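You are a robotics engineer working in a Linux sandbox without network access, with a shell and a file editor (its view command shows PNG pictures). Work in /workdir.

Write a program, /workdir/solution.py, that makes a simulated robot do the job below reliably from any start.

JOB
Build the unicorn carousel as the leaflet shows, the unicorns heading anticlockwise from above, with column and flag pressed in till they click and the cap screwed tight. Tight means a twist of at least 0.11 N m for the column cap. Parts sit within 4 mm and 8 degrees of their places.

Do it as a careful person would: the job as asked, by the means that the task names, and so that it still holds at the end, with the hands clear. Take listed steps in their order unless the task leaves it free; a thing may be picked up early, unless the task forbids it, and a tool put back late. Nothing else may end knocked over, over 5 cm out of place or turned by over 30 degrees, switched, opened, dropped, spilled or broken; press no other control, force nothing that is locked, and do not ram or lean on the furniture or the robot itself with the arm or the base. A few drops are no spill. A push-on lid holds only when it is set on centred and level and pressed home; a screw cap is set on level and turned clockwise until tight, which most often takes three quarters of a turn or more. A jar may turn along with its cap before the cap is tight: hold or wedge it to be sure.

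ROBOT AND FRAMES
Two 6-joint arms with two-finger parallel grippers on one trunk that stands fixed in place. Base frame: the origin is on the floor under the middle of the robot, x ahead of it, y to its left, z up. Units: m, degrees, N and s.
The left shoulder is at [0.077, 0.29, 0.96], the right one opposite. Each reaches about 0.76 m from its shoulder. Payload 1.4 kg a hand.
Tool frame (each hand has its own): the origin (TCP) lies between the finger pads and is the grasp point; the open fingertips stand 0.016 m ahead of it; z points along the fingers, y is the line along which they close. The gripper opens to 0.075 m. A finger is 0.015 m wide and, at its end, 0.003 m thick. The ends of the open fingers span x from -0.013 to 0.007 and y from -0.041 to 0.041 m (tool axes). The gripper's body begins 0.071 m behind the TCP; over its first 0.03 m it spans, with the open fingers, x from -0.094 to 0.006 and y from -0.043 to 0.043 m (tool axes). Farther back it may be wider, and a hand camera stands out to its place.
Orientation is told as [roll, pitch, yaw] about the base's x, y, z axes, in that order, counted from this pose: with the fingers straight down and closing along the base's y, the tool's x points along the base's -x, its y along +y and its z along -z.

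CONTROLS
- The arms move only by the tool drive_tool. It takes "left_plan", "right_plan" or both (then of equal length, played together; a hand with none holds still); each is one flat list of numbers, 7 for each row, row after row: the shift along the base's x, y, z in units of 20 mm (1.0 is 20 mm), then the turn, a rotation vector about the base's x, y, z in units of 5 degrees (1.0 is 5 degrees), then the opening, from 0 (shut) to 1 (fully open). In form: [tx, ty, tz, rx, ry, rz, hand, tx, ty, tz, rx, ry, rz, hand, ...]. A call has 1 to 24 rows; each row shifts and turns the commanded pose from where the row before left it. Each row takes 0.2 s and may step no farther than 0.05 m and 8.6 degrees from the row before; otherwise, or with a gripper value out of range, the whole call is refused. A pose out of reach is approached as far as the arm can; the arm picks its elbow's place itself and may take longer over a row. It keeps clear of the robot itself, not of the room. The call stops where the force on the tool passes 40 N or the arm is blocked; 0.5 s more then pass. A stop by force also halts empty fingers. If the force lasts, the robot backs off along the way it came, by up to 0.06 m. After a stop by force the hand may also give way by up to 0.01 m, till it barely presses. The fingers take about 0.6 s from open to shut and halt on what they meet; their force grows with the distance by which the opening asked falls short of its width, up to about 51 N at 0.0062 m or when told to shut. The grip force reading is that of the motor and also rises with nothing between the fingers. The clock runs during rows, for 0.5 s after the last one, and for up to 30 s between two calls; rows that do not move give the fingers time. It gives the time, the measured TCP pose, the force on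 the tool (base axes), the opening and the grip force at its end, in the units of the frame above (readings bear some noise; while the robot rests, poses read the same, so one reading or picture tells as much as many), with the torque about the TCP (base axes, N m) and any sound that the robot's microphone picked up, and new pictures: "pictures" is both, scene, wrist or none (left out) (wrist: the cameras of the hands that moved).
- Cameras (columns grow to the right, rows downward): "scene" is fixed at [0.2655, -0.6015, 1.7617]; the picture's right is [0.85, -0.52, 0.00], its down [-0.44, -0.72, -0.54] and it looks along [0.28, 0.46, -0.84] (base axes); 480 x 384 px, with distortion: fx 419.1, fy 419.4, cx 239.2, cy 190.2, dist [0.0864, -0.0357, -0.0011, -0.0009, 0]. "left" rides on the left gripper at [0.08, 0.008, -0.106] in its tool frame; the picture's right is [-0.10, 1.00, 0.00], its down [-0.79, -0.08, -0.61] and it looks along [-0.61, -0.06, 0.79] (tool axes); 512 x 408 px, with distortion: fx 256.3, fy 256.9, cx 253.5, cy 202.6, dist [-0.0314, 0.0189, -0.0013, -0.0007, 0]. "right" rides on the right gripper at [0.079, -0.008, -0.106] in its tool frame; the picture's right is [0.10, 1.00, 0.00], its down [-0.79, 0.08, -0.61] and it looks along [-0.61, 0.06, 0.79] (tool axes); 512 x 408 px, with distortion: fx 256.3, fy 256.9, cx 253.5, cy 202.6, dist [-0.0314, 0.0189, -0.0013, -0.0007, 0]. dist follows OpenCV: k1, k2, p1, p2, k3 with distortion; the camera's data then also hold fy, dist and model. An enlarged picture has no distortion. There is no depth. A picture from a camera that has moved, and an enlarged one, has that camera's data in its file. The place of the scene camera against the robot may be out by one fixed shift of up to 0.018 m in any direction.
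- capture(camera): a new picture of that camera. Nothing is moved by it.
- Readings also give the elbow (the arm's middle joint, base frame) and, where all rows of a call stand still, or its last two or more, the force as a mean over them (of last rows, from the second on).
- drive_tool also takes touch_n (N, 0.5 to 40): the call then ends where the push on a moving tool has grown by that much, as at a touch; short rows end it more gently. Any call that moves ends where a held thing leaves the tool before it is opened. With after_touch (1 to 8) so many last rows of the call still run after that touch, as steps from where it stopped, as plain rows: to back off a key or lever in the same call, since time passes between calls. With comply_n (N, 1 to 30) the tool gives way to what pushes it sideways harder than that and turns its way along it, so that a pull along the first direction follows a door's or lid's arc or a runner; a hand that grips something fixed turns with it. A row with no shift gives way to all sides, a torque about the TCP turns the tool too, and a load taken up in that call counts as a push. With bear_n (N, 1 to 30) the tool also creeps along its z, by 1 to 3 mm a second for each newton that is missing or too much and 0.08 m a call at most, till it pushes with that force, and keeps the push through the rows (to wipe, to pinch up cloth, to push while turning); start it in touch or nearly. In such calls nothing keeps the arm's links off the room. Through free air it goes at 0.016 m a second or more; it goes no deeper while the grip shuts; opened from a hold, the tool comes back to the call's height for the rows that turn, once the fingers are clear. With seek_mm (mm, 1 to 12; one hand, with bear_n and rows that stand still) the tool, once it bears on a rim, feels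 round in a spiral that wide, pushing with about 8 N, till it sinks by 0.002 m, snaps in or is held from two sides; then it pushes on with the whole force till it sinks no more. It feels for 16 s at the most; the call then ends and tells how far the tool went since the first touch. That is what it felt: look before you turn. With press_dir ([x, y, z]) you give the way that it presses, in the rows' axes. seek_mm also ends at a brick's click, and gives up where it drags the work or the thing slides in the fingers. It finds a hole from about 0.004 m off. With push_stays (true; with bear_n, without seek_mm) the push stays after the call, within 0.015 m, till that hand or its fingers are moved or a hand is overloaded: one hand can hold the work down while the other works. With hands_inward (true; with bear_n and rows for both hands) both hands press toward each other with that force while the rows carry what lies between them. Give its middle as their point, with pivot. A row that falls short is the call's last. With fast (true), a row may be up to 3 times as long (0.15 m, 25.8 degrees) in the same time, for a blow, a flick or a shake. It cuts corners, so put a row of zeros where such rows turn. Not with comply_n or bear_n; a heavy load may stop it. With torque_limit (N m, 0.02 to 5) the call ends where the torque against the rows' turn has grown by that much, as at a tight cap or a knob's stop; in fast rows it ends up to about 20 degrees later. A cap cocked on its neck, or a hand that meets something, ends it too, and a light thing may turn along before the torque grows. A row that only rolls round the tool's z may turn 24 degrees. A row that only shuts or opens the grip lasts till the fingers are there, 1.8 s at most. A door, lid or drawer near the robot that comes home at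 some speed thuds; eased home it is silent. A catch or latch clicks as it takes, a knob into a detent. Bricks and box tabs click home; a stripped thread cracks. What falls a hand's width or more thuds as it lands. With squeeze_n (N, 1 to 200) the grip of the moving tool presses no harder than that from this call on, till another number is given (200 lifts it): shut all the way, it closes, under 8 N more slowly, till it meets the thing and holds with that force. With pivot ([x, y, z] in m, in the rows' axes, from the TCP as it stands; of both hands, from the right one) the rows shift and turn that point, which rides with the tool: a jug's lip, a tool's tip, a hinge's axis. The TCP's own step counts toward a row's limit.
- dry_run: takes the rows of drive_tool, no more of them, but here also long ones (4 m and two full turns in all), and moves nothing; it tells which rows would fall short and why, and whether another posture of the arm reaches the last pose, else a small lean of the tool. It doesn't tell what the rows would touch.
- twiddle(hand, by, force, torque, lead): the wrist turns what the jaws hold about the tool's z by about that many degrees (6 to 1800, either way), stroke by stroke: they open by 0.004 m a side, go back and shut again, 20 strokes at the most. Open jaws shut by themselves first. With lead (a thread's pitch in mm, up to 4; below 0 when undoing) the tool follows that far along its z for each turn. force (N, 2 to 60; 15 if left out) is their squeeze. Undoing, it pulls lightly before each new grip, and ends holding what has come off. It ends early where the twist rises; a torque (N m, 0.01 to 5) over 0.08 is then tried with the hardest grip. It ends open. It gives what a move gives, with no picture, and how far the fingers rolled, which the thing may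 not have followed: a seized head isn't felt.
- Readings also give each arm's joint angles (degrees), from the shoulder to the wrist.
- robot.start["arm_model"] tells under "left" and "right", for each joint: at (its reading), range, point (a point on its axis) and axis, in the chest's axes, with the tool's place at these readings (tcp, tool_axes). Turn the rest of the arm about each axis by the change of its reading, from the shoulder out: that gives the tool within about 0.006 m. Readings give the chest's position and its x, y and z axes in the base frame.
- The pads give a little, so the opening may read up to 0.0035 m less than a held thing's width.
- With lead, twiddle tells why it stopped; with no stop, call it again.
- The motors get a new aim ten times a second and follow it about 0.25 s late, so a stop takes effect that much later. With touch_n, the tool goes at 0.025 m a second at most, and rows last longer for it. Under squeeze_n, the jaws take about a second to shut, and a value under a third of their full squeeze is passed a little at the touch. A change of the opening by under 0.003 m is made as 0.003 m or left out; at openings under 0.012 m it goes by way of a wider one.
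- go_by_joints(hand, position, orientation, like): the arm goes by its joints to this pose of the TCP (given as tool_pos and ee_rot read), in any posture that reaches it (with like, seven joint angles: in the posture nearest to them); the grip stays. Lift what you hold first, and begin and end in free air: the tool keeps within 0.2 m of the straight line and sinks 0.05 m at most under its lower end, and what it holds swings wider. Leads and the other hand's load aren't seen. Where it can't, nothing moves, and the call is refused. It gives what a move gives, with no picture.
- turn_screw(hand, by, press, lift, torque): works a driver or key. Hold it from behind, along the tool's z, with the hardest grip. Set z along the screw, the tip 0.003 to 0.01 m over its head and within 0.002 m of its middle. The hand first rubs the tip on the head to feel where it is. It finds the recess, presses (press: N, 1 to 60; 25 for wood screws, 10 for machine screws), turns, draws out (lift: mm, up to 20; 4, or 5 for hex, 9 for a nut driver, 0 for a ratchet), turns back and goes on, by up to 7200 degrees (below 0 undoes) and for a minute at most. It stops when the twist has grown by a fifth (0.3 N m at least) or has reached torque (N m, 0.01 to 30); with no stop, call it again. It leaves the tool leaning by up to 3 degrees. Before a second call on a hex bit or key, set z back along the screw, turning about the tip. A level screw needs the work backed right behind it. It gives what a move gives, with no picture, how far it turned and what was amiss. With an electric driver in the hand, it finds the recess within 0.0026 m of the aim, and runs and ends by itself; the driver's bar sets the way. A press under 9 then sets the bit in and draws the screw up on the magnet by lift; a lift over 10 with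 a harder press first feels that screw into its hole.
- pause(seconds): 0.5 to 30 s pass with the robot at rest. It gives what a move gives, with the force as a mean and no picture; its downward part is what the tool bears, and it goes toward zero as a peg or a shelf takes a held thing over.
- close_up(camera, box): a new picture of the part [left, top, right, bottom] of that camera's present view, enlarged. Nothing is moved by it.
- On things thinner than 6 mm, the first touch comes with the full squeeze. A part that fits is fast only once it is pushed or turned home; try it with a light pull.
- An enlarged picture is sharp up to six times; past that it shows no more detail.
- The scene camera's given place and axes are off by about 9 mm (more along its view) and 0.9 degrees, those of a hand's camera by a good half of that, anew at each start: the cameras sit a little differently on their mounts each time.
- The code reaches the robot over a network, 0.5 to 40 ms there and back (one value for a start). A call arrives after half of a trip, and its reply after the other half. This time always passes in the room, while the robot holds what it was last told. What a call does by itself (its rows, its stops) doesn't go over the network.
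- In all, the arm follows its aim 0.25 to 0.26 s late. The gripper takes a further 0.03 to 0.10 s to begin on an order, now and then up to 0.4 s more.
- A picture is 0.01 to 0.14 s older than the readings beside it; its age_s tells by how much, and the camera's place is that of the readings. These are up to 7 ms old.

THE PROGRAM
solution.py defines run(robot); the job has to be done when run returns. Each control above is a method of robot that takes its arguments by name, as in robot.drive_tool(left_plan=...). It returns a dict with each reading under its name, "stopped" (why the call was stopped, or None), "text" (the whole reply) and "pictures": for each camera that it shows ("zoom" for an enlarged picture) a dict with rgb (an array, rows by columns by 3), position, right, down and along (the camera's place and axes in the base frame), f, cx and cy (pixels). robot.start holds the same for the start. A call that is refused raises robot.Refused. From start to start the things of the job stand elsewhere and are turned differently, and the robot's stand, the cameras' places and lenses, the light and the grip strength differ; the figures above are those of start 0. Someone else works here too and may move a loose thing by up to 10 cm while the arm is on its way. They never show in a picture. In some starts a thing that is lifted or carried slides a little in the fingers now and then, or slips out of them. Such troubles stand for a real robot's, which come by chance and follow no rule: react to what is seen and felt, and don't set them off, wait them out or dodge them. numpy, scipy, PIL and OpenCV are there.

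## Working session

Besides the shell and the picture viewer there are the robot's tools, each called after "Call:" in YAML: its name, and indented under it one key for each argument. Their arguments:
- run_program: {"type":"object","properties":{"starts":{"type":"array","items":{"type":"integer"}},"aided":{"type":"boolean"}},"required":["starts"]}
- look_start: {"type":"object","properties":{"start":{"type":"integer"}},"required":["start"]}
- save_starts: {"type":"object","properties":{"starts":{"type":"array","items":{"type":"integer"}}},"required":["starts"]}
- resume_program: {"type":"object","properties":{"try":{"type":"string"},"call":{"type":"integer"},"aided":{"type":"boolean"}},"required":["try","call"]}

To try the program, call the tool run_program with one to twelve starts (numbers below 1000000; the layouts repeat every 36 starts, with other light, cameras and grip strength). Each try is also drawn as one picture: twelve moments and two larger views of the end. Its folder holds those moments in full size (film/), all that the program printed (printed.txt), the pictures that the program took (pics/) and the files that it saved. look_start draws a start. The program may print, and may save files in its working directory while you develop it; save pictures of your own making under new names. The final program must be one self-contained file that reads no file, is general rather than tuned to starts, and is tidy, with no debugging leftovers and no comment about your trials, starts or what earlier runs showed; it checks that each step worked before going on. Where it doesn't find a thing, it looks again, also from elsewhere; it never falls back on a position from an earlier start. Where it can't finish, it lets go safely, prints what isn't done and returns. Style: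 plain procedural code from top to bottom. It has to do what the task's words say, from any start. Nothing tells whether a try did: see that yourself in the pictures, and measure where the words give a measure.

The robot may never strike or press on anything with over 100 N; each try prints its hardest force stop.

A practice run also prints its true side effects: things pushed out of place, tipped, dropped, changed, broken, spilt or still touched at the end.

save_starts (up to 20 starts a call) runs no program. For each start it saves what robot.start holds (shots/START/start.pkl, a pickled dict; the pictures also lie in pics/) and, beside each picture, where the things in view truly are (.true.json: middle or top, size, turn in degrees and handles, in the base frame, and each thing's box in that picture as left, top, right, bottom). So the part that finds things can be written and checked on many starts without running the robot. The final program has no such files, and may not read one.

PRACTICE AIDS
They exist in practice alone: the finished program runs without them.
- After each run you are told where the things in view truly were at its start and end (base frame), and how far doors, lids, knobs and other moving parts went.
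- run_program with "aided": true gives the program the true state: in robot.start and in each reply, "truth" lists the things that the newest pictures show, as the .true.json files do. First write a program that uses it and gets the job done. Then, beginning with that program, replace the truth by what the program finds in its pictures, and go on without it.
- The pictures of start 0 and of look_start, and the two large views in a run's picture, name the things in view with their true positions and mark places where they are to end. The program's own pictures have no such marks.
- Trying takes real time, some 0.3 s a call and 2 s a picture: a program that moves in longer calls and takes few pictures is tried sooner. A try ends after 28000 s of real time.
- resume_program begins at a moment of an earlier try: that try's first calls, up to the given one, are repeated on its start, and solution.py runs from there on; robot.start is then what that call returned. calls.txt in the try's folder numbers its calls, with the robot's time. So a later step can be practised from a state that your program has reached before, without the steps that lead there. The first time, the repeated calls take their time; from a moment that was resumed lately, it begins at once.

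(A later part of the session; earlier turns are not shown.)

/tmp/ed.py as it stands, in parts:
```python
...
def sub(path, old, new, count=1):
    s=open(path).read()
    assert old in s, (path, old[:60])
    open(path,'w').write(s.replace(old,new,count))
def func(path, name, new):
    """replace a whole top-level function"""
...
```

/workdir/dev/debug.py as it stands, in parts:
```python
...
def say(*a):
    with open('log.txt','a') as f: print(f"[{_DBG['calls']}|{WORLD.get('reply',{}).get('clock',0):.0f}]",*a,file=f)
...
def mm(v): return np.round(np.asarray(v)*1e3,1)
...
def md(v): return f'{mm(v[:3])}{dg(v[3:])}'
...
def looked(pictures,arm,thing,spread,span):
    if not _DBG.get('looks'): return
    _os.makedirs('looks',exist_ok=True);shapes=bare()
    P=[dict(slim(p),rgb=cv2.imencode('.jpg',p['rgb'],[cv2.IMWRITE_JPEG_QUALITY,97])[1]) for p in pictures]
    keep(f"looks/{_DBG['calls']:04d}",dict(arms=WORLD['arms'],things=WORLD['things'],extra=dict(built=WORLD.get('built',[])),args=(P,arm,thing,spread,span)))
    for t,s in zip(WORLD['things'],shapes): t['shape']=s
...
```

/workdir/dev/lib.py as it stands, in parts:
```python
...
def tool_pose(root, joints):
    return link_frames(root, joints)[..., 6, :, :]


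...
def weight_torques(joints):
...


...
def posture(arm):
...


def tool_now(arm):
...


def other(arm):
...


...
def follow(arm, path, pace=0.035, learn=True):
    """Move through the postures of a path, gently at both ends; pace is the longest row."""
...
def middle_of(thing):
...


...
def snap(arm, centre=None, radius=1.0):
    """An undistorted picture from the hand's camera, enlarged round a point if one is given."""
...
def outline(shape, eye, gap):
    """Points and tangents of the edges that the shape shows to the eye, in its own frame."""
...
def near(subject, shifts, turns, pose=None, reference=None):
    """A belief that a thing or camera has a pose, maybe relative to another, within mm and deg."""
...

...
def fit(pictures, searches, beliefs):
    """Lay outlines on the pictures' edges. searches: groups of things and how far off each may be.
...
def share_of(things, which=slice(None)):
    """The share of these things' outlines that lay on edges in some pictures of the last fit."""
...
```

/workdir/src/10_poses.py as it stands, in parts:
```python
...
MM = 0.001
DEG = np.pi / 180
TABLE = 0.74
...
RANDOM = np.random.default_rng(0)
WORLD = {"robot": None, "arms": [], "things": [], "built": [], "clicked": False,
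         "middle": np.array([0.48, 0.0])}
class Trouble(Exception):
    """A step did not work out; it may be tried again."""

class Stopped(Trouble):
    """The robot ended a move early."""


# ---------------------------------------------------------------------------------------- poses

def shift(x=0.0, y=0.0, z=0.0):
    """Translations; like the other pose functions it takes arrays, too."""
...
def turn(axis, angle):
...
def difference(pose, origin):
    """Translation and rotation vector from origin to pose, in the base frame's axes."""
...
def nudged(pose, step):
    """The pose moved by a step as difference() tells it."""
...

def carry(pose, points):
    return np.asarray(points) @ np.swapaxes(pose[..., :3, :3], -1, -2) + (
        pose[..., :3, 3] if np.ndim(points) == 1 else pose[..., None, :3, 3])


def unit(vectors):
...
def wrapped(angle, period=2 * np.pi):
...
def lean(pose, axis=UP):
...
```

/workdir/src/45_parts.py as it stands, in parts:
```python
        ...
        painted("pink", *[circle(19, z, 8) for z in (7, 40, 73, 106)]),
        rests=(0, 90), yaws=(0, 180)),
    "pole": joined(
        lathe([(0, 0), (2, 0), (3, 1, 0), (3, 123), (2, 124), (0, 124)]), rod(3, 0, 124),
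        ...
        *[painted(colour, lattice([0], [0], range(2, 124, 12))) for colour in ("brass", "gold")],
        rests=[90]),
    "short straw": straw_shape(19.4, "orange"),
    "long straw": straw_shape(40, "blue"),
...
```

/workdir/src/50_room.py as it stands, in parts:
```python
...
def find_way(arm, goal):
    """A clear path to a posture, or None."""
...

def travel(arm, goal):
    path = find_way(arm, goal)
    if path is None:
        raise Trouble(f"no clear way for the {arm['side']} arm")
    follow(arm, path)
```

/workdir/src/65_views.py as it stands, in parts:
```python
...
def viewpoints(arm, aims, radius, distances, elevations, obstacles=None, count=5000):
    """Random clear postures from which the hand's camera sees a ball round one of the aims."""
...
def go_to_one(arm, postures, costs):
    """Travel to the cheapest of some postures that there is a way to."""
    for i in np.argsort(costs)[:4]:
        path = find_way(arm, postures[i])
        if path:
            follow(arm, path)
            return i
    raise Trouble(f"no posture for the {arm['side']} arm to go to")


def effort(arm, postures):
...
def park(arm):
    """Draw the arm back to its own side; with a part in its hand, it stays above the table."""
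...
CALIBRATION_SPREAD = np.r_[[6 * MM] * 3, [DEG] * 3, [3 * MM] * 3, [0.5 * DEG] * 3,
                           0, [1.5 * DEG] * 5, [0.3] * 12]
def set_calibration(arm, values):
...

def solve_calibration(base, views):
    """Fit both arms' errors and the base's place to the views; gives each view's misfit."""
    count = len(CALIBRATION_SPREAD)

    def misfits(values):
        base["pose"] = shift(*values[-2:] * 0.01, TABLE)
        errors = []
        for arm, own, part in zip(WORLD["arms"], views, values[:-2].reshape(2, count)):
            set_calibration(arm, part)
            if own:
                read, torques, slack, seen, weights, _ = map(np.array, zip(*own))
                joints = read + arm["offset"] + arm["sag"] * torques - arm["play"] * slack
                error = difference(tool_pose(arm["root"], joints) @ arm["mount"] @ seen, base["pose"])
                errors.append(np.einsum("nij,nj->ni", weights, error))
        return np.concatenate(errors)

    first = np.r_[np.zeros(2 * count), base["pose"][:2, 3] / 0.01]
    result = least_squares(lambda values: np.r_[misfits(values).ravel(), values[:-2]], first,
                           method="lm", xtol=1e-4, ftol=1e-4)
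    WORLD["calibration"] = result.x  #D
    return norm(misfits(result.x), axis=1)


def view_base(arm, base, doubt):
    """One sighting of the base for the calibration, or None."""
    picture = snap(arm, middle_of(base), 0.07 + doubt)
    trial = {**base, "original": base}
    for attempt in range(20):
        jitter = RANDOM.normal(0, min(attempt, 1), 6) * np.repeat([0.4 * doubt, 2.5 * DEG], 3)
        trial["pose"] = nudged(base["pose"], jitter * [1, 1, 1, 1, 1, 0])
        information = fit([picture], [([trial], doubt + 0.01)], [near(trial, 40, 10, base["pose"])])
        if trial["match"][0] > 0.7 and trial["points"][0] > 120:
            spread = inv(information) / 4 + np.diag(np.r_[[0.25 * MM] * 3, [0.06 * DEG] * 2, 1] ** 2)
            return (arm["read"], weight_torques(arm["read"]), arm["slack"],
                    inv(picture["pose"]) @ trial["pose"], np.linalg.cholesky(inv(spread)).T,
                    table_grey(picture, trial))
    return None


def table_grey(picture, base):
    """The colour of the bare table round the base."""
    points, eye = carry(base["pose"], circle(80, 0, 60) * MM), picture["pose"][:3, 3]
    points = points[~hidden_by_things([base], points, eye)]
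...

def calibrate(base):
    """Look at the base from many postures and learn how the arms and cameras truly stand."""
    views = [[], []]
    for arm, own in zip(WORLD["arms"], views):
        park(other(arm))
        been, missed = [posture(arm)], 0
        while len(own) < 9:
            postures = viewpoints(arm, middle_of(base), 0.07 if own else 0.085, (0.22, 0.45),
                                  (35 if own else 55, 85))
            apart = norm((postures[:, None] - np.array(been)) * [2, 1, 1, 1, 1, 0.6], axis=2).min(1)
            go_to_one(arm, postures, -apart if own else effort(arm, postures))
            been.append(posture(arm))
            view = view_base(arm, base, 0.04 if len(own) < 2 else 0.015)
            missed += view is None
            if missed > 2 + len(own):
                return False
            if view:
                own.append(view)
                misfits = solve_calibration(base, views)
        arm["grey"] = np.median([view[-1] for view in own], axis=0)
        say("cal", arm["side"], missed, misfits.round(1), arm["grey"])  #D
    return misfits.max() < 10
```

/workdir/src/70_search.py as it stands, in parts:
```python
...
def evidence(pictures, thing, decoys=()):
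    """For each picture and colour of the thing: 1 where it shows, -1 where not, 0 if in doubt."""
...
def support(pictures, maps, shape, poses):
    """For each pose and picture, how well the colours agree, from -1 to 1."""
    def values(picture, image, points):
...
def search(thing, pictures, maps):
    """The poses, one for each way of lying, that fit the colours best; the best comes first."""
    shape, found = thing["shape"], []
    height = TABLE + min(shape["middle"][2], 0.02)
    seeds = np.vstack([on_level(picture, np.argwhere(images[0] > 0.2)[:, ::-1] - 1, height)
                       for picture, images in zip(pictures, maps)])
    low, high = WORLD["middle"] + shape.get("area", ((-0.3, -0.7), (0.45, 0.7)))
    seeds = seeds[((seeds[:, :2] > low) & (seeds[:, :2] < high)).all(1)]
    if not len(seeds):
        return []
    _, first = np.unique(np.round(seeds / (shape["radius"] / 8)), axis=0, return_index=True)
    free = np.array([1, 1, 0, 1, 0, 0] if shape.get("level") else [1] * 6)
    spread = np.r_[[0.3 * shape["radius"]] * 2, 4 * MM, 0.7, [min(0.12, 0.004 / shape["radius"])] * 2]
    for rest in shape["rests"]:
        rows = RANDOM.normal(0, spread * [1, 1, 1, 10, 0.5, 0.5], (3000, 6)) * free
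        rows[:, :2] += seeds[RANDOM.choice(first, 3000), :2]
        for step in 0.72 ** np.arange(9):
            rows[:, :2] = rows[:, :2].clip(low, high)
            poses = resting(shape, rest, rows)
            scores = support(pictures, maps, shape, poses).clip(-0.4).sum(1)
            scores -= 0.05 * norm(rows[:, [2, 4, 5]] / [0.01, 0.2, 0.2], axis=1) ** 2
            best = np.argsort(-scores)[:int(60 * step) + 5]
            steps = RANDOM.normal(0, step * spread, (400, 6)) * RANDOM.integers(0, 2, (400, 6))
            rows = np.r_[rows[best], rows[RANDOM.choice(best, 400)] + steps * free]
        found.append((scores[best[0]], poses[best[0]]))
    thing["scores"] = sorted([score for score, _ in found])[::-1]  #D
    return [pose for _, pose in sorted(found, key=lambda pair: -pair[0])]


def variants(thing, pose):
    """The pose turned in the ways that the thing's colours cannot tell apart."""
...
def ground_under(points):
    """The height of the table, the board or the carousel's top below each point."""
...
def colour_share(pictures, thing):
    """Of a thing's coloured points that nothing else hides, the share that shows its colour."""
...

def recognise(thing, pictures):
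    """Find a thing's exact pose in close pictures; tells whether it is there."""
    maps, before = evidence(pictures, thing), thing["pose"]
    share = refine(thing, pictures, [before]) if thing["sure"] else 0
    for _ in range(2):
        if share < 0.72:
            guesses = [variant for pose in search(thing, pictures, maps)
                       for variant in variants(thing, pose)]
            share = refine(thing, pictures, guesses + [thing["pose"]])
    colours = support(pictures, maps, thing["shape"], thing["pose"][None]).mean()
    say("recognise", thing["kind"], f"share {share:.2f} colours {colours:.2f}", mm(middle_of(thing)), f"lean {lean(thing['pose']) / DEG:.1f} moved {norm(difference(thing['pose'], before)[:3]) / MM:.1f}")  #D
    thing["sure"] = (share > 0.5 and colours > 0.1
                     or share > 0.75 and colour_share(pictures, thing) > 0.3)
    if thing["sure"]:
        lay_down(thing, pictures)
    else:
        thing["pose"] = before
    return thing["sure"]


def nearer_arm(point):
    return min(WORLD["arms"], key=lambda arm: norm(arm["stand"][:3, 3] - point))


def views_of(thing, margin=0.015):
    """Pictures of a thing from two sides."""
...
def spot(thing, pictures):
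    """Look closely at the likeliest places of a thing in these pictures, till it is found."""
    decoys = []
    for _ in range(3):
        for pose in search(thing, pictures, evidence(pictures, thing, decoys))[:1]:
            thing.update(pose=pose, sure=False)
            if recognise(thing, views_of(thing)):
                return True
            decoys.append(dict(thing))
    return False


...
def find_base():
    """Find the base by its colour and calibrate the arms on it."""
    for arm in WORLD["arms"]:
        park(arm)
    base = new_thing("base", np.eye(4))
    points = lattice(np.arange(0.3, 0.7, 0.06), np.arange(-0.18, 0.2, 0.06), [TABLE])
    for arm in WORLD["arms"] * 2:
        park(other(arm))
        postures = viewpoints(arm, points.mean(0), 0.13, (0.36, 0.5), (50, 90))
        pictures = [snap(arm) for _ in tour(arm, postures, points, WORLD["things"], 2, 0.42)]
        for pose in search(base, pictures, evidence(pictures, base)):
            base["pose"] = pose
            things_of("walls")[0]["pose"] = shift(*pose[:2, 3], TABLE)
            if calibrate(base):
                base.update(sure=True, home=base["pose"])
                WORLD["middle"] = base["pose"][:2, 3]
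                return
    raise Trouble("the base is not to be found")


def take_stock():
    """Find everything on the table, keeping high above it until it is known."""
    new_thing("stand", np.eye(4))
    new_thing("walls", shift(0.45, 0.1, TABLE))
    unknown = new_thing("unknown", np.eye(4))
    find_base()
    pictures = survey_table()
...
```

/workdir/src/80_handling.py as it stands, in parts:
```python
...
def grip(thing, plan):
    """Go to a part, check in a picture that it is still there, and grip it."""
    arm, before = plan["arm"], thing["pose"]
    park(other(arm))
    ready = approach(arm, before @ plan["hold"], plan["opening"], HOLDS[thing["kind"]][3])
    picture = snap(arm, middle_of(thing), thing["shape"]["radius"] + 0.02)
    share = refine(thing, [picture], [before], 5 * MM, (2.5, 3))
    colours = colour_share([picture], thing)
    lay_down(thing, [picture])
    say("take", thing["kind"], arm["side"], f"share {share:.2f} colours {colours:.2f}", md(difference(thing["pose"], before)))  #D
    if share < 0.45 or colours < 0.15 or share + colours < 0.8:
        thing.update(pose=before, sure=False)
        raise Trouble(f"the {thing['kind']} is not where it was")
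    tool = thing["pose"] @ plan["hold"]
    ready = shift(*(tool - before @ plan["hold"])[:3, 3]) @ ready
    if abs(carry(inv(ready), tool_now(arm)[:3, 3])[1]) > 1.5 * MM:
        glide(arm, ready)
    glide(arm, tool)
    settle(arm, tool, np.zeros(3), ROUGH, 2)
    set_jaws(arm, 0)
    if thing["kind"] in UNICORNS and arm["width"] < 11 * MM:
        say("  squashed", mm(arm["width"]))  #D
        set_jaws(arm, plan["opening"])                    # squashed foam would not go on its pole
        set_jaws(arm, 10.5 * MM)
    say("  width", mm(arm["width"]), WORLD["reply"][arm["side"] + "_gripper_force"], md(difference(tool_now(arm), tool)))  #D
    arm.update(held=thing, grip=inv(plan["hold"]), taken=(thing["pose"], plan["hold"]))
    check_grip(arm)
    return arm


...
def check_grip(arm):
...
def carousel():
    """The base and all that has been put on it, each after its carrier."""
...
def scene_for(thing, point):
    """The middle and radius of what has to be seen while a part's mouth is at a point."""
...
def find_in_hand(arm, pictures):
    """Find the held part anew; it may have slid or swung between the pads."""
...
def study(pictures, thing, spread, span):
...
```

```bash
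cd /workdir && cat > /tmp/e1.py <<'EOF'
import sys; sys.path.insert(0,'dev')
from ed import *
sub('src/10_poses.py','''class Stopped(Trouble):
    """The robot ended a move early."""
''','''class Stopped(Trouble):
    """The robot ended a move early."""


class NoWay(Trouble):
    """There is no clear way for an arm."""
''')
sub('src/10_poses.py','''def carry(pose, points):''','''def tipped(pose, point, degrees, count):
    """The pose itself and then some that are tilted at random about a point of its frame."""
    x, y = RANDOM.normal(0, degrees * DEG, (2, count)) * (np.arange(count) > 0)
    return pose @ shift(*point) @ turn(X, x) @ turn(Y, y) @ shift(*-point)


def carry(pose, points):''')
func('src/50_room.py','travel','''
def travel(arm, goal):
    for _ in range(3):
        path = find_way(arm, goal)
        if path:
            return follow(arm, path)
    raise NoWay(f"there is no clear way for the {arm['side']} arm")
''')
sub('src/65_views.py','''raise Trouble(f"no posture for the {arm['side']} arm to go to")''','''raise NoWay(f"there is no posture for the {arm['side']} arm to go to")''')
sub('src/45_parts.py','''        rests=(0, 90), yaws=(0, 180)),
    "pole"''','''        rests=(0, 90), alike=[np.eye(4), shift(z=112.7 * MM) @ turn(X, np.pi)]),
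    "pole"''')
sub('src/45_parts.py','''        rests=[90]),
    "short''','''        rests=[90], lies=(90, 0), alike=shift(z=np.r_[0:55:9, -9:-55:-9] * MM)),
    "short''')
sub('src/70_search.py','''    for rest in shape["rests"]:
        rows = RANDOM''','''    for rest in shape.get("lies", shape["rests"]):
        rows = RANDOM''')
func('src/70_search.py','refine','''
def refine(thing, pictures, guesses, doubt=4 * MM, spread=(15, 10), lead=0.0):
    """Fit the outline from each guess and keep the best; gives the share of it that fits.

    The first guess has a lead over the others.
    """
    if thing["shape"].get("level"):
        spread = (20, 20, 1), (0.3, 0.3, 10)
    cameras, found = [picture["pose"] for picture in pictures], []
    for thing["pose"] in guesses:
        fit(pictures, [([thing], doubt)],
            [near(thing, *spread)] + [near(picture, 0.8, 0.15) for picture in pictures])
        share = share_of([thing])
        found.append((share + 0.4 * colour_share(pictures, thing) + lead * (not found),
                      share, thing["pose"]))
        for picture, camera in zip(pictures, cameras):
            picture["pose"] = camera
    _, share, thing["pose"] = max(found, key=lambda option: option[0])
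    return share


def refit(thing, pictures, doubt=4 * MM, spread=(15, 10)):
    """Fit a thing that may lean a little, or lie in another way with much the same outline."""
    shape = thing["shape"]
    foot = shape["corners"][carry(thing["pose"], shape["corners"])[:, 2].argmin()]
    share = refine(thing, pictures, tipped(thing["pose"], foot, 4, 12), doubt, spread, 0.1)
    if "alike" not in shape:
        return share
    lowest = min(ground_gap(shape, thing["pose"]), 0) - 5 * MM
    guesses = [pose for pose in thing["pose"] @ shape["alike"] if ground_gap(shape, pose) > lowest]
    return refine(thing, pictures, guesses, 2 * MM, spread, 0.03)
''')
func('src/70_search.py','lay_down','''
def ground_gap(shape, pose):
    """How high the lowest point of a shape is above what is under it."""
    corners, middle = carry(pose, shape["corners"]), carry(pose, shape["middle"])
    gap = (corners[:, 2] - ground_under(corners + 4 * MM * unit(middle - corners))).min()
    return gap if gap > -4 * MM else corners[:, 2].min() - ground_under(middle[None])[0]


def lay_down(thing, pictures):
    """Move a loose thing along the line of sight till it rests on the table or on a board."""
    gap = ground_gap(thing["shape"], thing["pose"])
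    flat = abs(wrapped(lean(thing["pose"]), 90 * DEG)) < 3 * DEG or thing["kind"] == "flag"
    if -8 * MM < gap < (5 * MM if flat else 0):
        sight = unit(sum(unit(picture["pose"][:3, 3] - middle_of(thing)) for picture in pictures))
        step = sight * sight[2] / (sight[2] ** 2 + 0.2)       # a level view tells no distance
        thing["pose"] = shift(-gap * step[0], -gap * step[1], -gap) @ thing["pose"]
    say("gap", mm(gap))  #D
''')
func('src/70_search.py','recognise','''
def recognise(thing, pictures):
    """Find a thing's exact pose in close pictures; tells whether it is there."""
    looked(pictures, pictures[0]["arm"], thing, "recognise", 0)  #D
    maps, before = evidence(pictures, thing), thing["pose"]
    share = refit(thing, pictures) if thing["sure"] else 0
    for _ in range(2):
        if share < 0.77:
            guesses = [variant for pose in search(thing, pictures, maps)
                       for variant in variants(thing, pose)]
            refine(thing, pictures, guesses + [thing["pose"]])
            share = refit(thing, pictures)
    colours = support(pictures, maps, thing["shape"], thing["pose"][None]).mean()
    say("recognise", thing["kind"], f"share {share:.2f} colours {colours:.2f}", mm(middle_of(thing)), f"lean {lean(thing['pose']) / DEG:.1f} moved {norm(difference(thing['pose'], before)[:3]) / MM:.1f}")  #D
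    thing["sure"] = (share > (0.4 if colours > 0.9 else 0.5) and colours > 0.1
                     or share > 0.75 and colour_share(pictures, thing) > 0.3)
    if thing["kind"] == "pole":                           # many an edge looks like half a pole
        thing["sure"] &= share > 0.76 and ground_gap(thing["shape"], thing["pose"]) < 15 * MM
    if thing["sure"]:
        lay_down(thing, pictures)
    else:
        thing["pose"] = before
    return thing["sure"]
''')
func('src/70_search.py','spot','''
def is_there(thing):
    try:
        return recognise(thing, views_of(thing))
    except NoWay:
        return False


def spot(thing, pictures):
    """Look closely at the likeliest places of a thing in these pictures, till it is found."""
    decoys, before = [], thing["pose"]
    for _ in range(3):
        for pose in search(thing, pictures, evidence(pictures, thing, decoys))[:1]:
            thing.update(pose=pose, sure=False)
            if is_there(thing):
                return True
            decoys.append(dict(thing))
            thing["pose"] = before
    return False
''')
sub('src/70_search.py','''    if recognise(thing, views_of(thing)):
        return
    centre''','''    if is_there(thing):
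        return
    centre''')
sub('src/70_search.py','''            if calibrate(base):
                base.update(sure=True, home=base["pose"])
                WORLD["middle"] = base["pose"][:2, 3]
                return
''','''            try:
                calibrate(base)
            except Trouble as trouble:  #D
                say("MISHAP", trouble)  #D
                solve_calibration(base, [[], []])  #D
                continue  #D
            except Trouble:
                solve_calibration(base, [[], []])
                continue
            base.update(sure=True, home=base["pose"])
            WORLD["middle"] = base["pose"][:2, 3]
            return
''')
func('src/65_views.py','solve_calibration','''
def solve_calibration(base, views):
    """Fit both arms' errors and the base's place to the views; tells whether that is believable."""
    count = len(CALIBRATION_SPREAD)

    def misfits(values):
        base["pose"] = shift(*values[-2:] * 0.01, TABLE)
        errors = [np.zeros((1, 6))]
        for arm, own, part in zip(WORLD["arms"], views, values[:-2].reshape(2, count)):
            set_calibration(arm, part)
            if own:
                read, torques, slack, seen, weights, _ = map(np.array, zip(*own))
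                joints = read + arm["offset"] + arm["sag"] * torques - arm["play"] * slack
                shown = tool_pose(arm["root"], joints) @ arm["mount"] @ seen
                errors.append(np.einsum("nij,nj->ni", weights, difference(shown, base["pose"])))
        return np.concatenate(errors)

    first = np.r_[np.zeros(2 * count), base["pose"][:2, 3] / 0.01]
    trust = np.r_[np.ones(2 * count), 0.01, 0.01]
    found = least_squares(lambda values: np.r_[misfits(values).ravel(), trust * (values - first)],
                          first, method="lm", xtol=1e-4, ftol=1e-4).x
    WORLD["calibration"] = found  #D
    WORLD["misfits"] = norm(misfits(found), axis=1)[1:], norm(found[:-2].reshape(2, count), axis=1)  #D
    return (norm(misfits(found), axis=1).max() < 8
            and norm(found[:-2].reshape(2, count), axis=1).max() < 8)
''')
func('src/65_views.py','view_base','''
def view_base(arm, base, doubt):
    """One sighting of the base for the calibration, or None."""
    picture = snap(arm, middle_of(base), 0.07 + doubt)
    trial, best, view = {**base, "original": base}, 0.72, None
    for attempt in range(20):
        jitter = RANDOM.normal(0, min(attempt, 1), 6) * np.repeat([0.4 * doubt, 2.5 * DEG], 3)
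        trial["pose"] = nudged(base["pose"], jitter * [1, 1, 1, 1, 1, 0])
        information = fit([picture], [([trial], doubt + 0.01)], [near(trial, 40, 10, base["pose"])])
        if trial["match"][0] > best and trial["points"][0] > 120:
            spread = inv(information) / 4 + np.diag(np.r_[[MM / 4] * 3, [0.06 * DEG] * 2, 1] ** 2)
            best, view = trial["match"][0], (
                arm["read"], weight_torques(arm["read"]), arm["slack"],
                inv(picture["pose"]) @ trial["pose"], np.linalg.cholesky(inv(spread)).T,
                table_grey(picture, trial))
        if best > 0.85:
            break
    return view
''')
func('src/65_views.py','calibrate','''
def calibrate(base):
    """Look at the base from many postures and learn how the arms and cameras truly stand."""
    views = [[], []]
    for arm, own in zip(WORLD["arms"], views):
        park(other(arm))
        been = [posture(arm)]
        while len(own) < 9:
            if len(been) > 3 + 2 * len(own):
                raise Trouble("the views of the base do not agree")
            postures = viewpoints(arm, middle_of(base), 0.07 if own else 0.085, (0.22, 0.45),
                                  (35 if own else 55, 85))
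            apart = norm((postures[:, None] - np.array(been)) * [2, 1, 1, 1, 1, 0.6], axis=2).min(1)
            go_to_one(arm, postures, -apart if own else effort(arm, postures))
            been.append(posture(arm))
            view = view_base(arm, base, 0.04 if len(own) < 2 else 0.015)
            own += [view] if view else []
            if view and not solve_calibration(base, views):
                say("view rejected", *WORLD["misfits"])  #D
                own.pop()
                solve_calibration(base, views)
        arm["grey"] = np.median([view[-1] for view in own], axis=0)
        say("cal", arm["side"], len(been) - 10, *[one.round(1) for one in WORLD["misfits"]], arm["grey"])  #D
''')
sub('src/80_handling.py','''    share = refine(thing, [picture], [before], 5 * MM, (2.5, 3))
''','''    looked([picture], arm, thing, "grip", 0)  #D
    share = refit(thing, [picture], 5 * MM, (2.5, 3))
''')
sub('src/80_handling.py','''    if share < 0.45 or colours < 0.15 or share + colours < 0.8:
        thing.update(pose=before, sure=False)
        raise Trouble(f"the {thing['kind']} is not where it was")
    tool = thing["pose"] @ plan["hold"]
''','''    if share < 0.45 or share + colours < 0.82:
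        thing.update(pose=before, sure=False)
        raise Trouble(f"the {thing['kind']} is not where it was")
    tool = thing["pose"] @ plan["hold"]
    change = difference(tool, before @ plan["hold"])
    if norm(change[:3]) > 15 * MM or norm(change[3:]) > 15 * DEG:
        raise Trouble(f"the {thing['kind']} has to be taken in another way")
''')
sub('src/80_handling.py','''    ready = shift(*(tool - before @ plan["hold"])[:3, 3]) @ ready
''','''    ready = shift(*change[:3]) @ ready
''')
func('src/80_handling.py','look','''
def look(arm, point, spread=(1, 1), span=0):
    """Fit the carousel and the held part, which may be off by spread, in both hands' pictures.

    At the first look, span tells by how many degrees the deck may have spun.
    """
    thing, home = arm["held"], carousel()[0]["home"]
    pictures = [snap(one, *scene_for(thing, point)) for one in (arm, other(arm))]
    looked(pictures, arm, thing, spread, span or 9)  #D
    study(pictures, thing, spread, span or 9)
    check_grip(arm)
    if share_of([thing]) < 0.5 or any(
            count > 15 and share < 0.7 and colour_share([picture], thing) < 0.35
            for picture, share, count in zip(pictures, thing["match"], thing["points"])):
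        find_in_hand(arm, pictures)
    if span and thing["kind"] == "pole":
        was = thing["pose"]  #D
        refit(thing, pictures, 2 * MM, (2, 2))
        say("  ends", md(difference(thing["pose"], was)))  #D
    arm["grip"] = inv(tool_now(arm)) @ thing["pose"]
    if not span and norm(difference(carousel()[0]["home"], home)[:3]) > 7 * MM:
        raise Trouble("the carousel has been pushed")
''')
EOF
python3 /tmp/e1.py && grep -n "look(\|find_on_carrier\|grip(" src/8[57]*.py src/90_steps.py src/75_plans.py | grep -v check_grip; grep -n "def looked" -A14 dev/debug.py; grep -n "def load_look" -A16 dev/*.py | head -30
```

```text
src/90_steps.py:49:    look(arm, mouth_of(thing), (3, 3), 21 if has_poles else 45)
src/90_steps.py:63:def find_on_carrier(job, thing, pictures):
src/90_steps.py:94:    arm = grip(thing, plan)
src/90_steps.py:98:        look(arm, mouth_of(thing), (3, 3))
src/90_steps.py:189:        if find_on_carrier(job, thing, view_carousel(thing)):
src/90_steps.py:220:                if find_on_carrier(job, thing, pictures) and is_home(job, thing):
60:def looked(pictures,arm,thing,spread,span):
61-    if not _DBG.get('looks'): return
62-    _os.makedirs('looks',exist_ok=True);shapes=bare()
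63-    P=[dict(slim(p),rgb=cv2.imencode('.jpg',p['rgb'],[cv2.IMWRITE_JPEG_QUALITY,97])[1]) for p in pictures]
64-    keep(f"looks/{_DBG['calls']:04d}",dict(arms=WORLD['arms'],things=WORLD['things'],extra=dict(built=WORLD.get('built',[])),args=(P,arm,thing,spread,span)))
65-    for t,s in zip(WORLD['things'],shapes): t['shape']=s
66-def load_look(path):
67-    P,arm,thing,spread,span=load_world(path)['args']
68-    return [fat(dict(p,rgb=cv2.imdecode(p['rgb'],1))) for p in P],arm,thing,spread,span
69-def tell(tag,arm=None,names=('roof flag','column cap','striped column','carousel deck','carousel base')):
70-    T=WORLD['robot'].capture(camera='scene');_DBG['calls']+=1;L=T.get('truth')
71-    if L is None: return
72-    L=L['things'] if isinstance(L,dict) else L
73-    d={t['name']:t for t in L}
74-    say(tag,*[f"{n[-4:]} {np.round(np.array(d[n]['centre'])*1000).astype(int)} {d[n]['yaw']} t{d[n].get('tilt')}" for n in names if n in d])
dev/debug.py:66:def load_look(path):
dev/debug.py-67-    P,arm,thing,spread,span=load_world(path)['args']
dev/debug.py-68-    return [fat(dict(p,rgb=cv2.imdecode(p['rgb'],1))) for p in P],arm,thing,spread,span
dev/debug.py-69-def tell(tag,arm=None,names=('roof flag','column cap','striped column','carousel deck','carousel base')):
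dev/debug.py-70-    T=WORLD['robot'].capture(camera='scene');_DBG['calls']+=1;L=T.get('truth')
dev/debug.py-71-    if L is None: return
dev/debug.py-72-    L=L['things'] if isinstance(L,dict) else L
dev/debug.py-73-    d={t['name']:t for t in L}
dev/debug.py-74-    say(tag,*[f"{n[-4:]} {np.round(np.array(d[n]['centre'])*1000).astype(int)} {d[n]['yaw']} t{d[n].get('tilt')}" for n in names if n in d])
dev/debug.py-75-def resumed(robot):
dev/debug.py-76-    if 'from' not in _DBG: return 0
dev/debug.py-77-    load_world('/workdir/runs/'+_DBG['from'][0]+'.pkl',robot);_DBG.get('fix',lambda:0)()
dev/debug.py-78-    return _DBG['from'][1]
dev/debug.py-79-_DBG['looks']=1;_DBG['save']=1;_DBG['draw']=1
dev/debug.py-80-
dev/debug.py-81-_new_arm=new_arm
dev/debug.py-82-def new_arm(side,sign,start):
--
dev/lib.py:3237:def load_look(path):
dev/lib.py-3238-    P,arm,thing,spread,span=load_world(path)['args']
dev/lib.py-3239-    return [fat(dict(p,rgb=cv2.imdecode(p['rgb'],1))) for p in P],arm,thing,spread,span
dev/lib.py-3240-def tell(tag,arm=None,names=('roof flag','column cap','striped column','carousel deck','carousel base')):
dev/lib.py-3241-    T=WORLD['robot'].capture(camera='scene');_DBG['calls']+=1;L=T.get('truth')
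dev/lib.py-3242-    if L is None: return
dev/lib.py-3243-    L=L['things'] if isinstance(L,dict) else L
dev/lib.py-3244-    d={t['name']:t for t in L}
dev/lib.py-3245-    say(tag,*[f"{n[-4:]} {np.round(np.array(d[n]['centre'])*1000).astype(int)} {d[n]['yaw']} t{d[n].get('tilt')}" for n in names if n in d])
dev/lib.py-3246-def resumed(robot):
dev/lib.py-3247-    if 'from' not in _DBG: return 0
dev/lib.py-3248-    load_world('/workdir/runs/'+_DBG['from'][0]+'.pkl',robot);_DBG.get('fix',lambda:0)()
```

```bash
cd /workdir && cat src/85_turning.py src/87_headings.py; du -sh runs; df -h /workdir | tail -1
```

```text
# ------------------------------------------------------------------------ turning about the axis

STEP = 5 * DEG
LEAD = 3.2 * MM / (2 * np.pi)                 # the cap's way down for each radian
TWIST, ENOUGH = 0.165, 0.14                   # N m aimed at and accepted; 0.11 is asked
FELT = 0.05                                   # N m that stand out from the readings' noise


def arcs(arm, point, opening, obstacles, wanted):
    """The best run of tool poses, STEP apart and anticlockwise, in which the fingertips grip an
    upright axis at a point; gives its cost, too."""
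    headings = bearing(point - arm["root"][:3, 3]) + np.arange(-30, 31) * STEP
    best = (np.inf, None)
    for tilt in np.arange(0, 71, 10) * DEG:
        tools = (shift(*point) @ hand_pose(headings, np.full(len(headings), tilt))
                 @ shift(-3 * MM, 0, -7 * MM))
        joints = solve_joints(arm["root"], tools)
        costs = awkwardness(joints)
        good = np.isfinite(costs)
        costs[good] += crowding(arm, joints[good], opening, obstacles)
        for length in range(3, min(int(abs(wanted) / STEP) + 2, 37)):
            runs = np.lib.stride_tricks.sliding_window_view(costs, length + 1).max(1)
            cost = runs.min() + 0.6 * np.ceil(abs(wanted) / STEP / length - 0.01)
            if cost < best[0]:
                best = (cost, tools[runs.argmin():][:length + 1])
    return best


def stroke(arm, tools):
    """Turn what stands between the jaws along a run of tool poses; gives by how much."""
    set_jaws(arm, 0)
    if not 0.02 < arm["width"] < 0.035:
        raise Trouble("the hand is not holding the column's top")
    start = tool_now(arm)
    follow(arm, solve_joints(arm["root"], tools[1:]), 0.011, learn=False)
    angle = difference(tool_now(arm), start)[5]
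    say("stroke", arm["side"], dg(angle), mm(arm["width"]), md(difference(tool_now(arm), tools[-1])))  #D
    return angle


def spin_deck(angle):
    """Turn the deck, with all that is on it, by the column's neck or by the cap on that."""
    column, capped = things_of("column")[0], things_of("cap")[0]["placed"]
    neck, opening = carry(column["pose"], (158 if capped else 146) * MM * UP), 0.043
    arm, (_, tools) = min([(arm, arcs(arm, neck, opening, WORLD["things"], angle)) for arm in WORLD["arms"]],
                          key=lambda pair: pair[1][0])
    if tools is None:
        raise Trouble("the deck cannot be turned")
    tools = tools[::int(np.sign(angle))]
    park(other(arm))
    approach(arm, tools[0], opening, 8)
    glide(arm, tools[0])
    while True:
        run = tools[:round(abs(angle) / STEP) + 1]
        settle(arm, run[0], np.zeros(3), ROUGH, 2)
        turned = stroke(arm, run)
        spin_model(turned)
        angle -= turned
        set_jaws(arm, opening)
        if abs(angle) < 2 * STEP:
            break
        follow(arm, solve_joints(arm["root"], run[::-1][1:]), 0.02)
    draw_back(arm, WORLD["things"])


def rim_grips(arm):
    """Tool poses in which the fingertips pinch the deck's rim from above and below; best first."""
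    around, skew, dip = RANDOM.uniform((0, -25, 10), (360, 25, 25), (4000, 3)).T * DEG
    tools = (things_of("deck")[0]["pose"] @ turn(Z, around) @ shift(75 * MM, 0, 7.5 * MM)
             @ turn(Z, np.pi + skew) @ turn(Y, np.pi / 2 + dip)
             @ turn(Z, RANDOM.choice([-90, 90], len(dip)) * DEG)
             @ shift(-1.5 * MM, 0, (7.5 * np.sin(dip) - 9) * MM))
    joints = solve_joints(arm["root"], tools)
    costs = awkwardness(joints) + 2 * dip + abs(skew)
    good = cheapest(costs, 600)
    costs = costs[good] + crowding(arm, joints[good], 0.028, WORLD["things"])
    return [(costs[i], tools[good[i]]) for i in cheapest(costs, 12)]


def plan_screwing(point, chance):
    """The arm that is to turn the cap, its strokes, and the pose in which the other one holds.

    Chance has a say in the choice, so that a plan that has failed is not simply repeated.
    """
    best = (np.inf, None, None, None)
    for holder, bias in zip(WORLD["arms"], RANDOM.uniform(0, chance, 2)):
        for cost, tool in rim_grips(holder):
            busy = arm_things(holder, solve_joints(holder["root"], tool))
            more, tools = arcs(other(holder), point, 0.044, WORLD["things"] + [
                {**one, "kind": "arm"} for one in busy], 2 * np.pi)
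            cost += more + bias + RANDOM.uniform(0, chance)
            if cost < best[0] and way_out(holder, tool, 0.028, WORLD["things"]) is not None:
                best = (cost, other(holder), tools, tool)
    if best[1] is None:
        raise Trouble("the cap cannot be reached for screwing")
    say("screwing", best[1]["side"], f"{best[0]:.1f}", len(best[2]), dg(np.arccos(-best[2][0, 2, 2])))  #D
    return best[1:]


def moment_about(arm, point, count):
    """The mean of some readings of the moment about the upright through a point of the tool."""
    wrenches = [arm["wrench"]]
    for _ in range(count - 1):
        take_readings(WORLD["robot"].pause(seconds=0.5))
        _DBG["calls"] += 1  #D
        wrenches.append(arm["wrench"])
    wrench = np.mean(wrenches, 0)
    return wrench[5] - np.cross(tool_now(arm)[:3, :3] @ point, wrench[:3])[2]


def sight(arm, part, neighbour):
    """Fit two parts of the carousel in this hand's picture alone, so in its arm's own frame."""
    pictures, relative = [snap(arm, middle_of(part), 0.09)], inv(part["pose"]) @ neighbour["pose"]
    looked(pictures, arm, part, neighbour, 0)  #D
    beliefs = [near(part, 3, 0.7), near(neighbour, (0.5, 0.5, 1.5), 0.7, relative, part)]
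    fit(pictures, [([part], 8 * MM)], beliefs)
    fit(pictures, [([part, neighbour], 0)], beliefs)
    say("sight", arm["side"], f"{share_of([part]):.2f} {share_of([neighbour]):.2f}", part["points"], neighbour["points"], md(difference(part["pose"], beliefs[0][2])), mm((inv(neighbour["pose"]) @ part["pose"])[:3, 3]))  #D
    if share_of([part]) < 0.45:
        raise Trouble(f"the {part['kind']} is not where it was")


def pinch_rim(arm, hold):
    """Pinch the deck's rim, anew if it has crept away; hold is counted from the deck's middle."""
    base, deck = carousel()[0], things_of("deck")[0]
    sight(arm, deck, base)
    tool = shift(*deck["pose"][:3, 3]) @ hold
    base["pose"] = base["home"] = shift(*base["pose"][:2, 3], TABLE)
    ride()
    error = difference(tool @ shift(z=12 * MM), tool_now(arm) @ shift(z=12 * MM))
    say("pinch", md(error), mm(arm["width"]))  #D
    if arm["opening"] or norm(error[:2]) > 2.5 * MM:
        set_jaws(arm, 0.028)
        glide(arm, tool)
        settle(arm, tool, 12 * MM * UP, gauge_for((1, 1, 0.6), 2), 4)
        set_jaws(arm, 0)
    if not 0.01 < arm["width"] < 0.02:
        raise Trouble("the hand is not holding the deck's rim")


def find_cap(arm):
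    """Where this hand is to take the cap; also notes how far down that has been screwed."""
    canopy, cap = things_of("canopy")[0], things_of("cap")[0]
    sight(arm, cap, canopy)
    point = carry(cap["pose"], 9.5 * MM * UP)
    height = carry(canopy["seat"] @ inv(canopy["pose"]), cap["pose"][:3, 3])[2]
    cap["seat"][2, 3] = np.clip(height, 149 * MM, 156 * MM)
    ride()
    say("cap at", mm(height))  #D
    return point


def screw_stroke(arm, tools, point, force, idle=(), wary=False):
    """Turn along a run of tool poses, pressing on a point, till the twist has come up or stays high.

    Gives rows of the step's number, the moment read and the twist. The joints' friction shows in
    the moments, so what such rows of idle strokes tell is taken off. It turns three steps at a
    time while no twist is felt.
    """
    path = solve_joints(arm["root"], shift(z=-np.arange(len(tools)) * STEP * LEAD) @ tools)
    ways, axis = ways_along(path), carry(inv(tools[0]), point)
    step, readings, strain = 0, [], [0.0] if wary else []
    while step < len(ways) and len(strain) < 8 and sum(strain[-1:]) < TWIST:
        rows = []
        for k in range(step, min(step + (1 if strain else 3), len(ways))):
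            give = give_for(arm, path[k + 1], axis, -force * min(k / 2 + 0.5, 1) * UP,
                            -sum(strain[-1:]) * UP)
            rows += [command_for(arm, joints, ways[k]) + give
                     for joints in (path[k:k + 2].mean(0), path[k + 1])]
        drive(arm, rows)
        step, friction = k + 1, np.inf
        if idle:
            steps, moments, _ = np.transpose(idle)
            friction = np.average(moments, weights=np.exp(-((steps - step) / 3) ** 2))
        doubtful = strain or moment_about(arm, axis, 1) - friction > FELT
        moment = moment_about(arm, axis, 5 if doubtful else 1 if idle else 3)
        readings.append((step, moment, moment - friction))
        strain = strain + [moment - friction] if moment - friction > FELT else []
    drive(arm, [command_for(arm, path[step], np.zeros(6)) + give * part for part in (0.6, 0.3, 0)])
    say("twists", *[f"{k}:{1000 * (t if idle else m):.0f}" for k, m, t in readings], mm(arm["width"]))  #D
    return readings


def shut_on_cap(arm):
    set_jaws(arm, 0)
    if abs(arm["width"] / MM - HOLDS["cap"][0]) > 4:
        raise Trouble("the hand is not holding the cap properly")


def click_again(arm, tools):
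    """Press the column, which has popped out of its catch, back in by the cap."""
    joints = solve_joints(arm["root"], tools)
    give = give_for(arm, joints, np.zeros(3), -20 * UP)
    best = np.argmin(norm(give, axis=1) / (10 * DEG) + awkwardness(joints + 0.7 * give))
    follow(arm, joints[:best + 1], 0.025)
    for force in FITS["column"].forces:
        settle(arm, tools[best], np.zeros(3), ROUGH, 2)
        shut_on_cap(arm)
        press(arm, 7 * MM * UP, force)
        set_jaws(arm, 0.044)
        if WORLD["clicked"]:
            return follow(arm, joints[best::-1], 0.025)
    raise Trouble("the column does not click in again")


def screw_cap(attempt):
    """Hold the deck by its rim and turn the cap till it takes enough twist."""
    deck, cap = things_of("deck")[0], things_of("cap")[0]
    planned = carry(cap["pose"], 6 * MM * UP)
    arm, tools, hold = plan_screwing(planned, 3 * attempt)
    holder, tools = other(arm), shift(*-planned) @ tools[::-1]
    park(arm)
    approach(holder, hold, 0.028, 7)
    hold = shift(*-deck["pose"][:3, 3]) @ hold
    pinch_rim(holder, hold)
    above = shift(*carry(cap["pose"], 12 * MM * UP)) @ tools[0]
    approach(arm, above, 0.044, 30)
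    glide(arm, above)
    idle, force, turned, twist = [], 3.5, 0, 0
    while force < 7 and turned < 1200 * DEG:
        point = find_cap(arm)
        run = shift(*point) @ tools
        if not WORLD["clicked"]:
            set_jaws(holder, 0.028)
            click_again(arm, run)
            pinch_rim(holder, hold)
            continue
        settle(arm, run[0], np.zeros(3), ROUGH, 2)
        if not idle:
            idle = screw_stroke(arm, run, point, 0)
            follow(arm, solve_joints(arm["root"], run[::-1]), 0.025)
            continue
        shut_on_cap(arm)
        readings = screw_stroke(arm, run, point, force, idle, twist > FELT)
        set_jaws(arm, 0.044)
        steps, _, twist = readings[-1]
        turned += steps * STEP
        cap["seat"][2, 3] -= steps * STEP * LEAD
        if twist > ENOUGH and WORLD["clicked"]:
            break
        force += 1.5 * (steps < len(run) - 1)
        idle += readings if twist < FELT else []
        follow(arm, solve_joints(arm["root"], run[steps::-1]), 0.025)
        pinch_rim(holder, hold)
    ride()
    let_go(arm, cap)
    set_jaws(holder, 0.028)
    draw_back(holder, WORLD["things"])
    if twist < ENOUGH or cap["seat"][2, 3] > 153 * MM or not WORLD["clicked"]:
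        raise Trouble("the cap does not get tight")
# ---------------------------------------------------------------------- the unicorns' headings

def view_unicorns():
    """Look under the canopy with both hands and find how far each unicorn is turned on its pole."""
    unicorns, centre = things_of(*UNICORNS), carry(carousel()[0]["pose"], 0.085 * UP)
    points, pictures = np.vstack([carry(one["pose"], COAT * MM) for one in unicorns]), []
    for arm in WORLD["arms"]:
        park(other(arm))
        postures = viewpoints(arm, centre, 0.09, (0.22, 0.4), (0, 22))
        pictures += [snap(arm, centre, 0.1)
                     for _ in tour(arm, postures, points, things_of("column", "canopy"), 2, 0.3)]
    looked(pictures, arm, None, None, 90)  #D
    for span in (90, 6):
        study(pictures, None, None, span)
    for unicorn in unicorns:
        find_heading(pictures, unicorn)


def find_heading(pictures, unicorn):
    """Fit a unicorn from each of the headings at which its outline lies best on the edges."""
    place, scores = unicorn["carrier"]["pose"] @ shift(*unicorn["seat"][:3, 3]), []
    poses = place @ turn(Z, np.arange(-64, 65, 4) * DEG)
    for unicorn["pose"] in poses:
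        edges = []
        for picture in pictures:
            _, spots, normals = drawn(picture, unicorn)
            x, y = np.round(spots).astype(int).T + SLIDE
            edges.extend(edge_maps(picture)[directions(normals), y, x])
        scores.append(sum(edges) / (len(edges) + 20))
    share = refine(unicorn, pictures, poses[np.argsort(scores)[-3:]], 1.5 * MM, (0.7, (2, 2, 5)))
    say("heading", unicorn["kind"], f"share {share:.2f}", unicorn["points"], md(difference(unicorn["pose"], place)))  #D
    if share > 0.5:
        yaw = bearing((inv(place) @ unicorn["pose"])[:3, 0])
        unicorn["seat"] = shift(*unicorn["seat"][:3, 3]) @ turn(Z, yaw)
    ride()


def plan_nudge(unicorn, count=3000):
    """A cost, an arm and a pose in the frame of the unicorn's pole, in which the shut fingertips
    have pushed its head or its tail, whichever stands out, back in line."""
    yaw, fingers = bearing(unicorn["seat"][:3, 0]), hand_balls(0.0)[:2 * len(FINGER)]
    skew, dip, roll = RANDOM.uniform((-35, 0, -112), (35, 35, 112), (count, 3)).T * DEG
    holds = (shift(-np.sign(yaw) * 17 * MM * np.cos(yaw), 0, unicorn["seat"][2, 3] + 24 * MM)
             @ hand_pose(np.pi / 2 + skew, np.pi / 2 - dip) @ turn(Z, roll) @ shift(z=-14 * MM))
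    holds[:, 1, 3] -= (carry(holds, fingers[:, :3])[..., 1] + fingers[:, 3]).max(1) + 5.6 * MM
    tools, best = unicorn["carrier"]["pose"] @ holds, (np.inf, None, None)
    for arm in WORLD["arms"]:
        joints = solve_joints(arm["root"], tools)
        costs = awkwardness(joints) + abs(skew)
        good = cheapest(costs + RANDOM.uniform(0, 1, count), 500)
        others = all_but(unicorn, unicorn["carrier"])
        costs = costs[good] + crowding(arm, joints[good], 0.0, others)
        for i in cheapest(costs, 5):
            if costs[i] < best[0] and way_out(arm, tools[good[i]], 0.0, WORLD["things"]) is not None:
                best = (costs[i], arm, holds[good[i]])
    return best


def nudge(unicorn, arm, hold):
    pole = unicorn["carrier"]
    park(other(arm))
    approach(arm, pole["pose"] @ hold, 0.0, 10)
    before = unicorn["pose"]
    share = refine(unicorn, [snap(arm, middle_of(unicorn), 0.07)], [before], 5 * MM, (2.5, 1.5))
    say("nudge", arm["side"], f"share {share:.2f}", md(difference(unicorn["pose"], before)))  #D
    tool = shift(*(unicorn["pose"] - before)[:3, 3] * (share > 0.45)) @ pole["pose"] @ hold
    glide(arm, tool, 0.005)
    settle(arm, tool, 14 * MM * UP, gauge_for(0.8, 3), 2)
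    say("  nudged", md(difference(tool_now(arm), tool)), arm["wrench"])  #D
    draw_back(arm, WORLD["things"])
    set_jaws(arm, 0.04)


def line_up(unicorn):
    """Nudge a unicorn back in line or, while the cap is free, spin it to where that can be done."""
    options = []
    for spin in [0] if things_of("crown")[0]["placed"] else np.arange(-150, 181, 30) * DEG:
        spin_model(spin)
        cost, arm, hold = plan_nudge(unicorn)
        options.append((cost + 2 * (abs(spin) > DEG) + abs(spin) / np.pi, spin, arm, hold))
        spin_model(-spin)
    cost, spin, arm, hold = min(options, key=lambda option: option[0])
    say("line up", unicorn["kind"], f"{cost:.1f}", dg(spin), np.array([one[0] for one in options]))  #D
    if arm is None:
        raise Trouble("a unicorn that has turned is out of reach")
    if abs(spin) > DEG:
        spin_deck(spin)
    else:
        nudge(unicorn, arm, hold)


def check_headings():
    """The unicorns sit loosely, so the work on the carousel may have turned some of them."""
    for _ in range(8):
        try:
            view_unicorns()
            unicorn = min(things_of(*UNICORNS), key=lambda one: one["seat"][0, 0])
            if unicorn["seat"][0, 0] > np.cos(5 * DEG):
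                return
            line_up(unicorn)
        except Trouble as trouble:
            say("MISHAP", trouble)  #D
            free_hands()
    if things_of("flag")[0]["placed"]:
        raise Trouble("a unicorn stays out of line")
4.5G	runs
/dev/vda        252G  6.2G   76G   8% /
```

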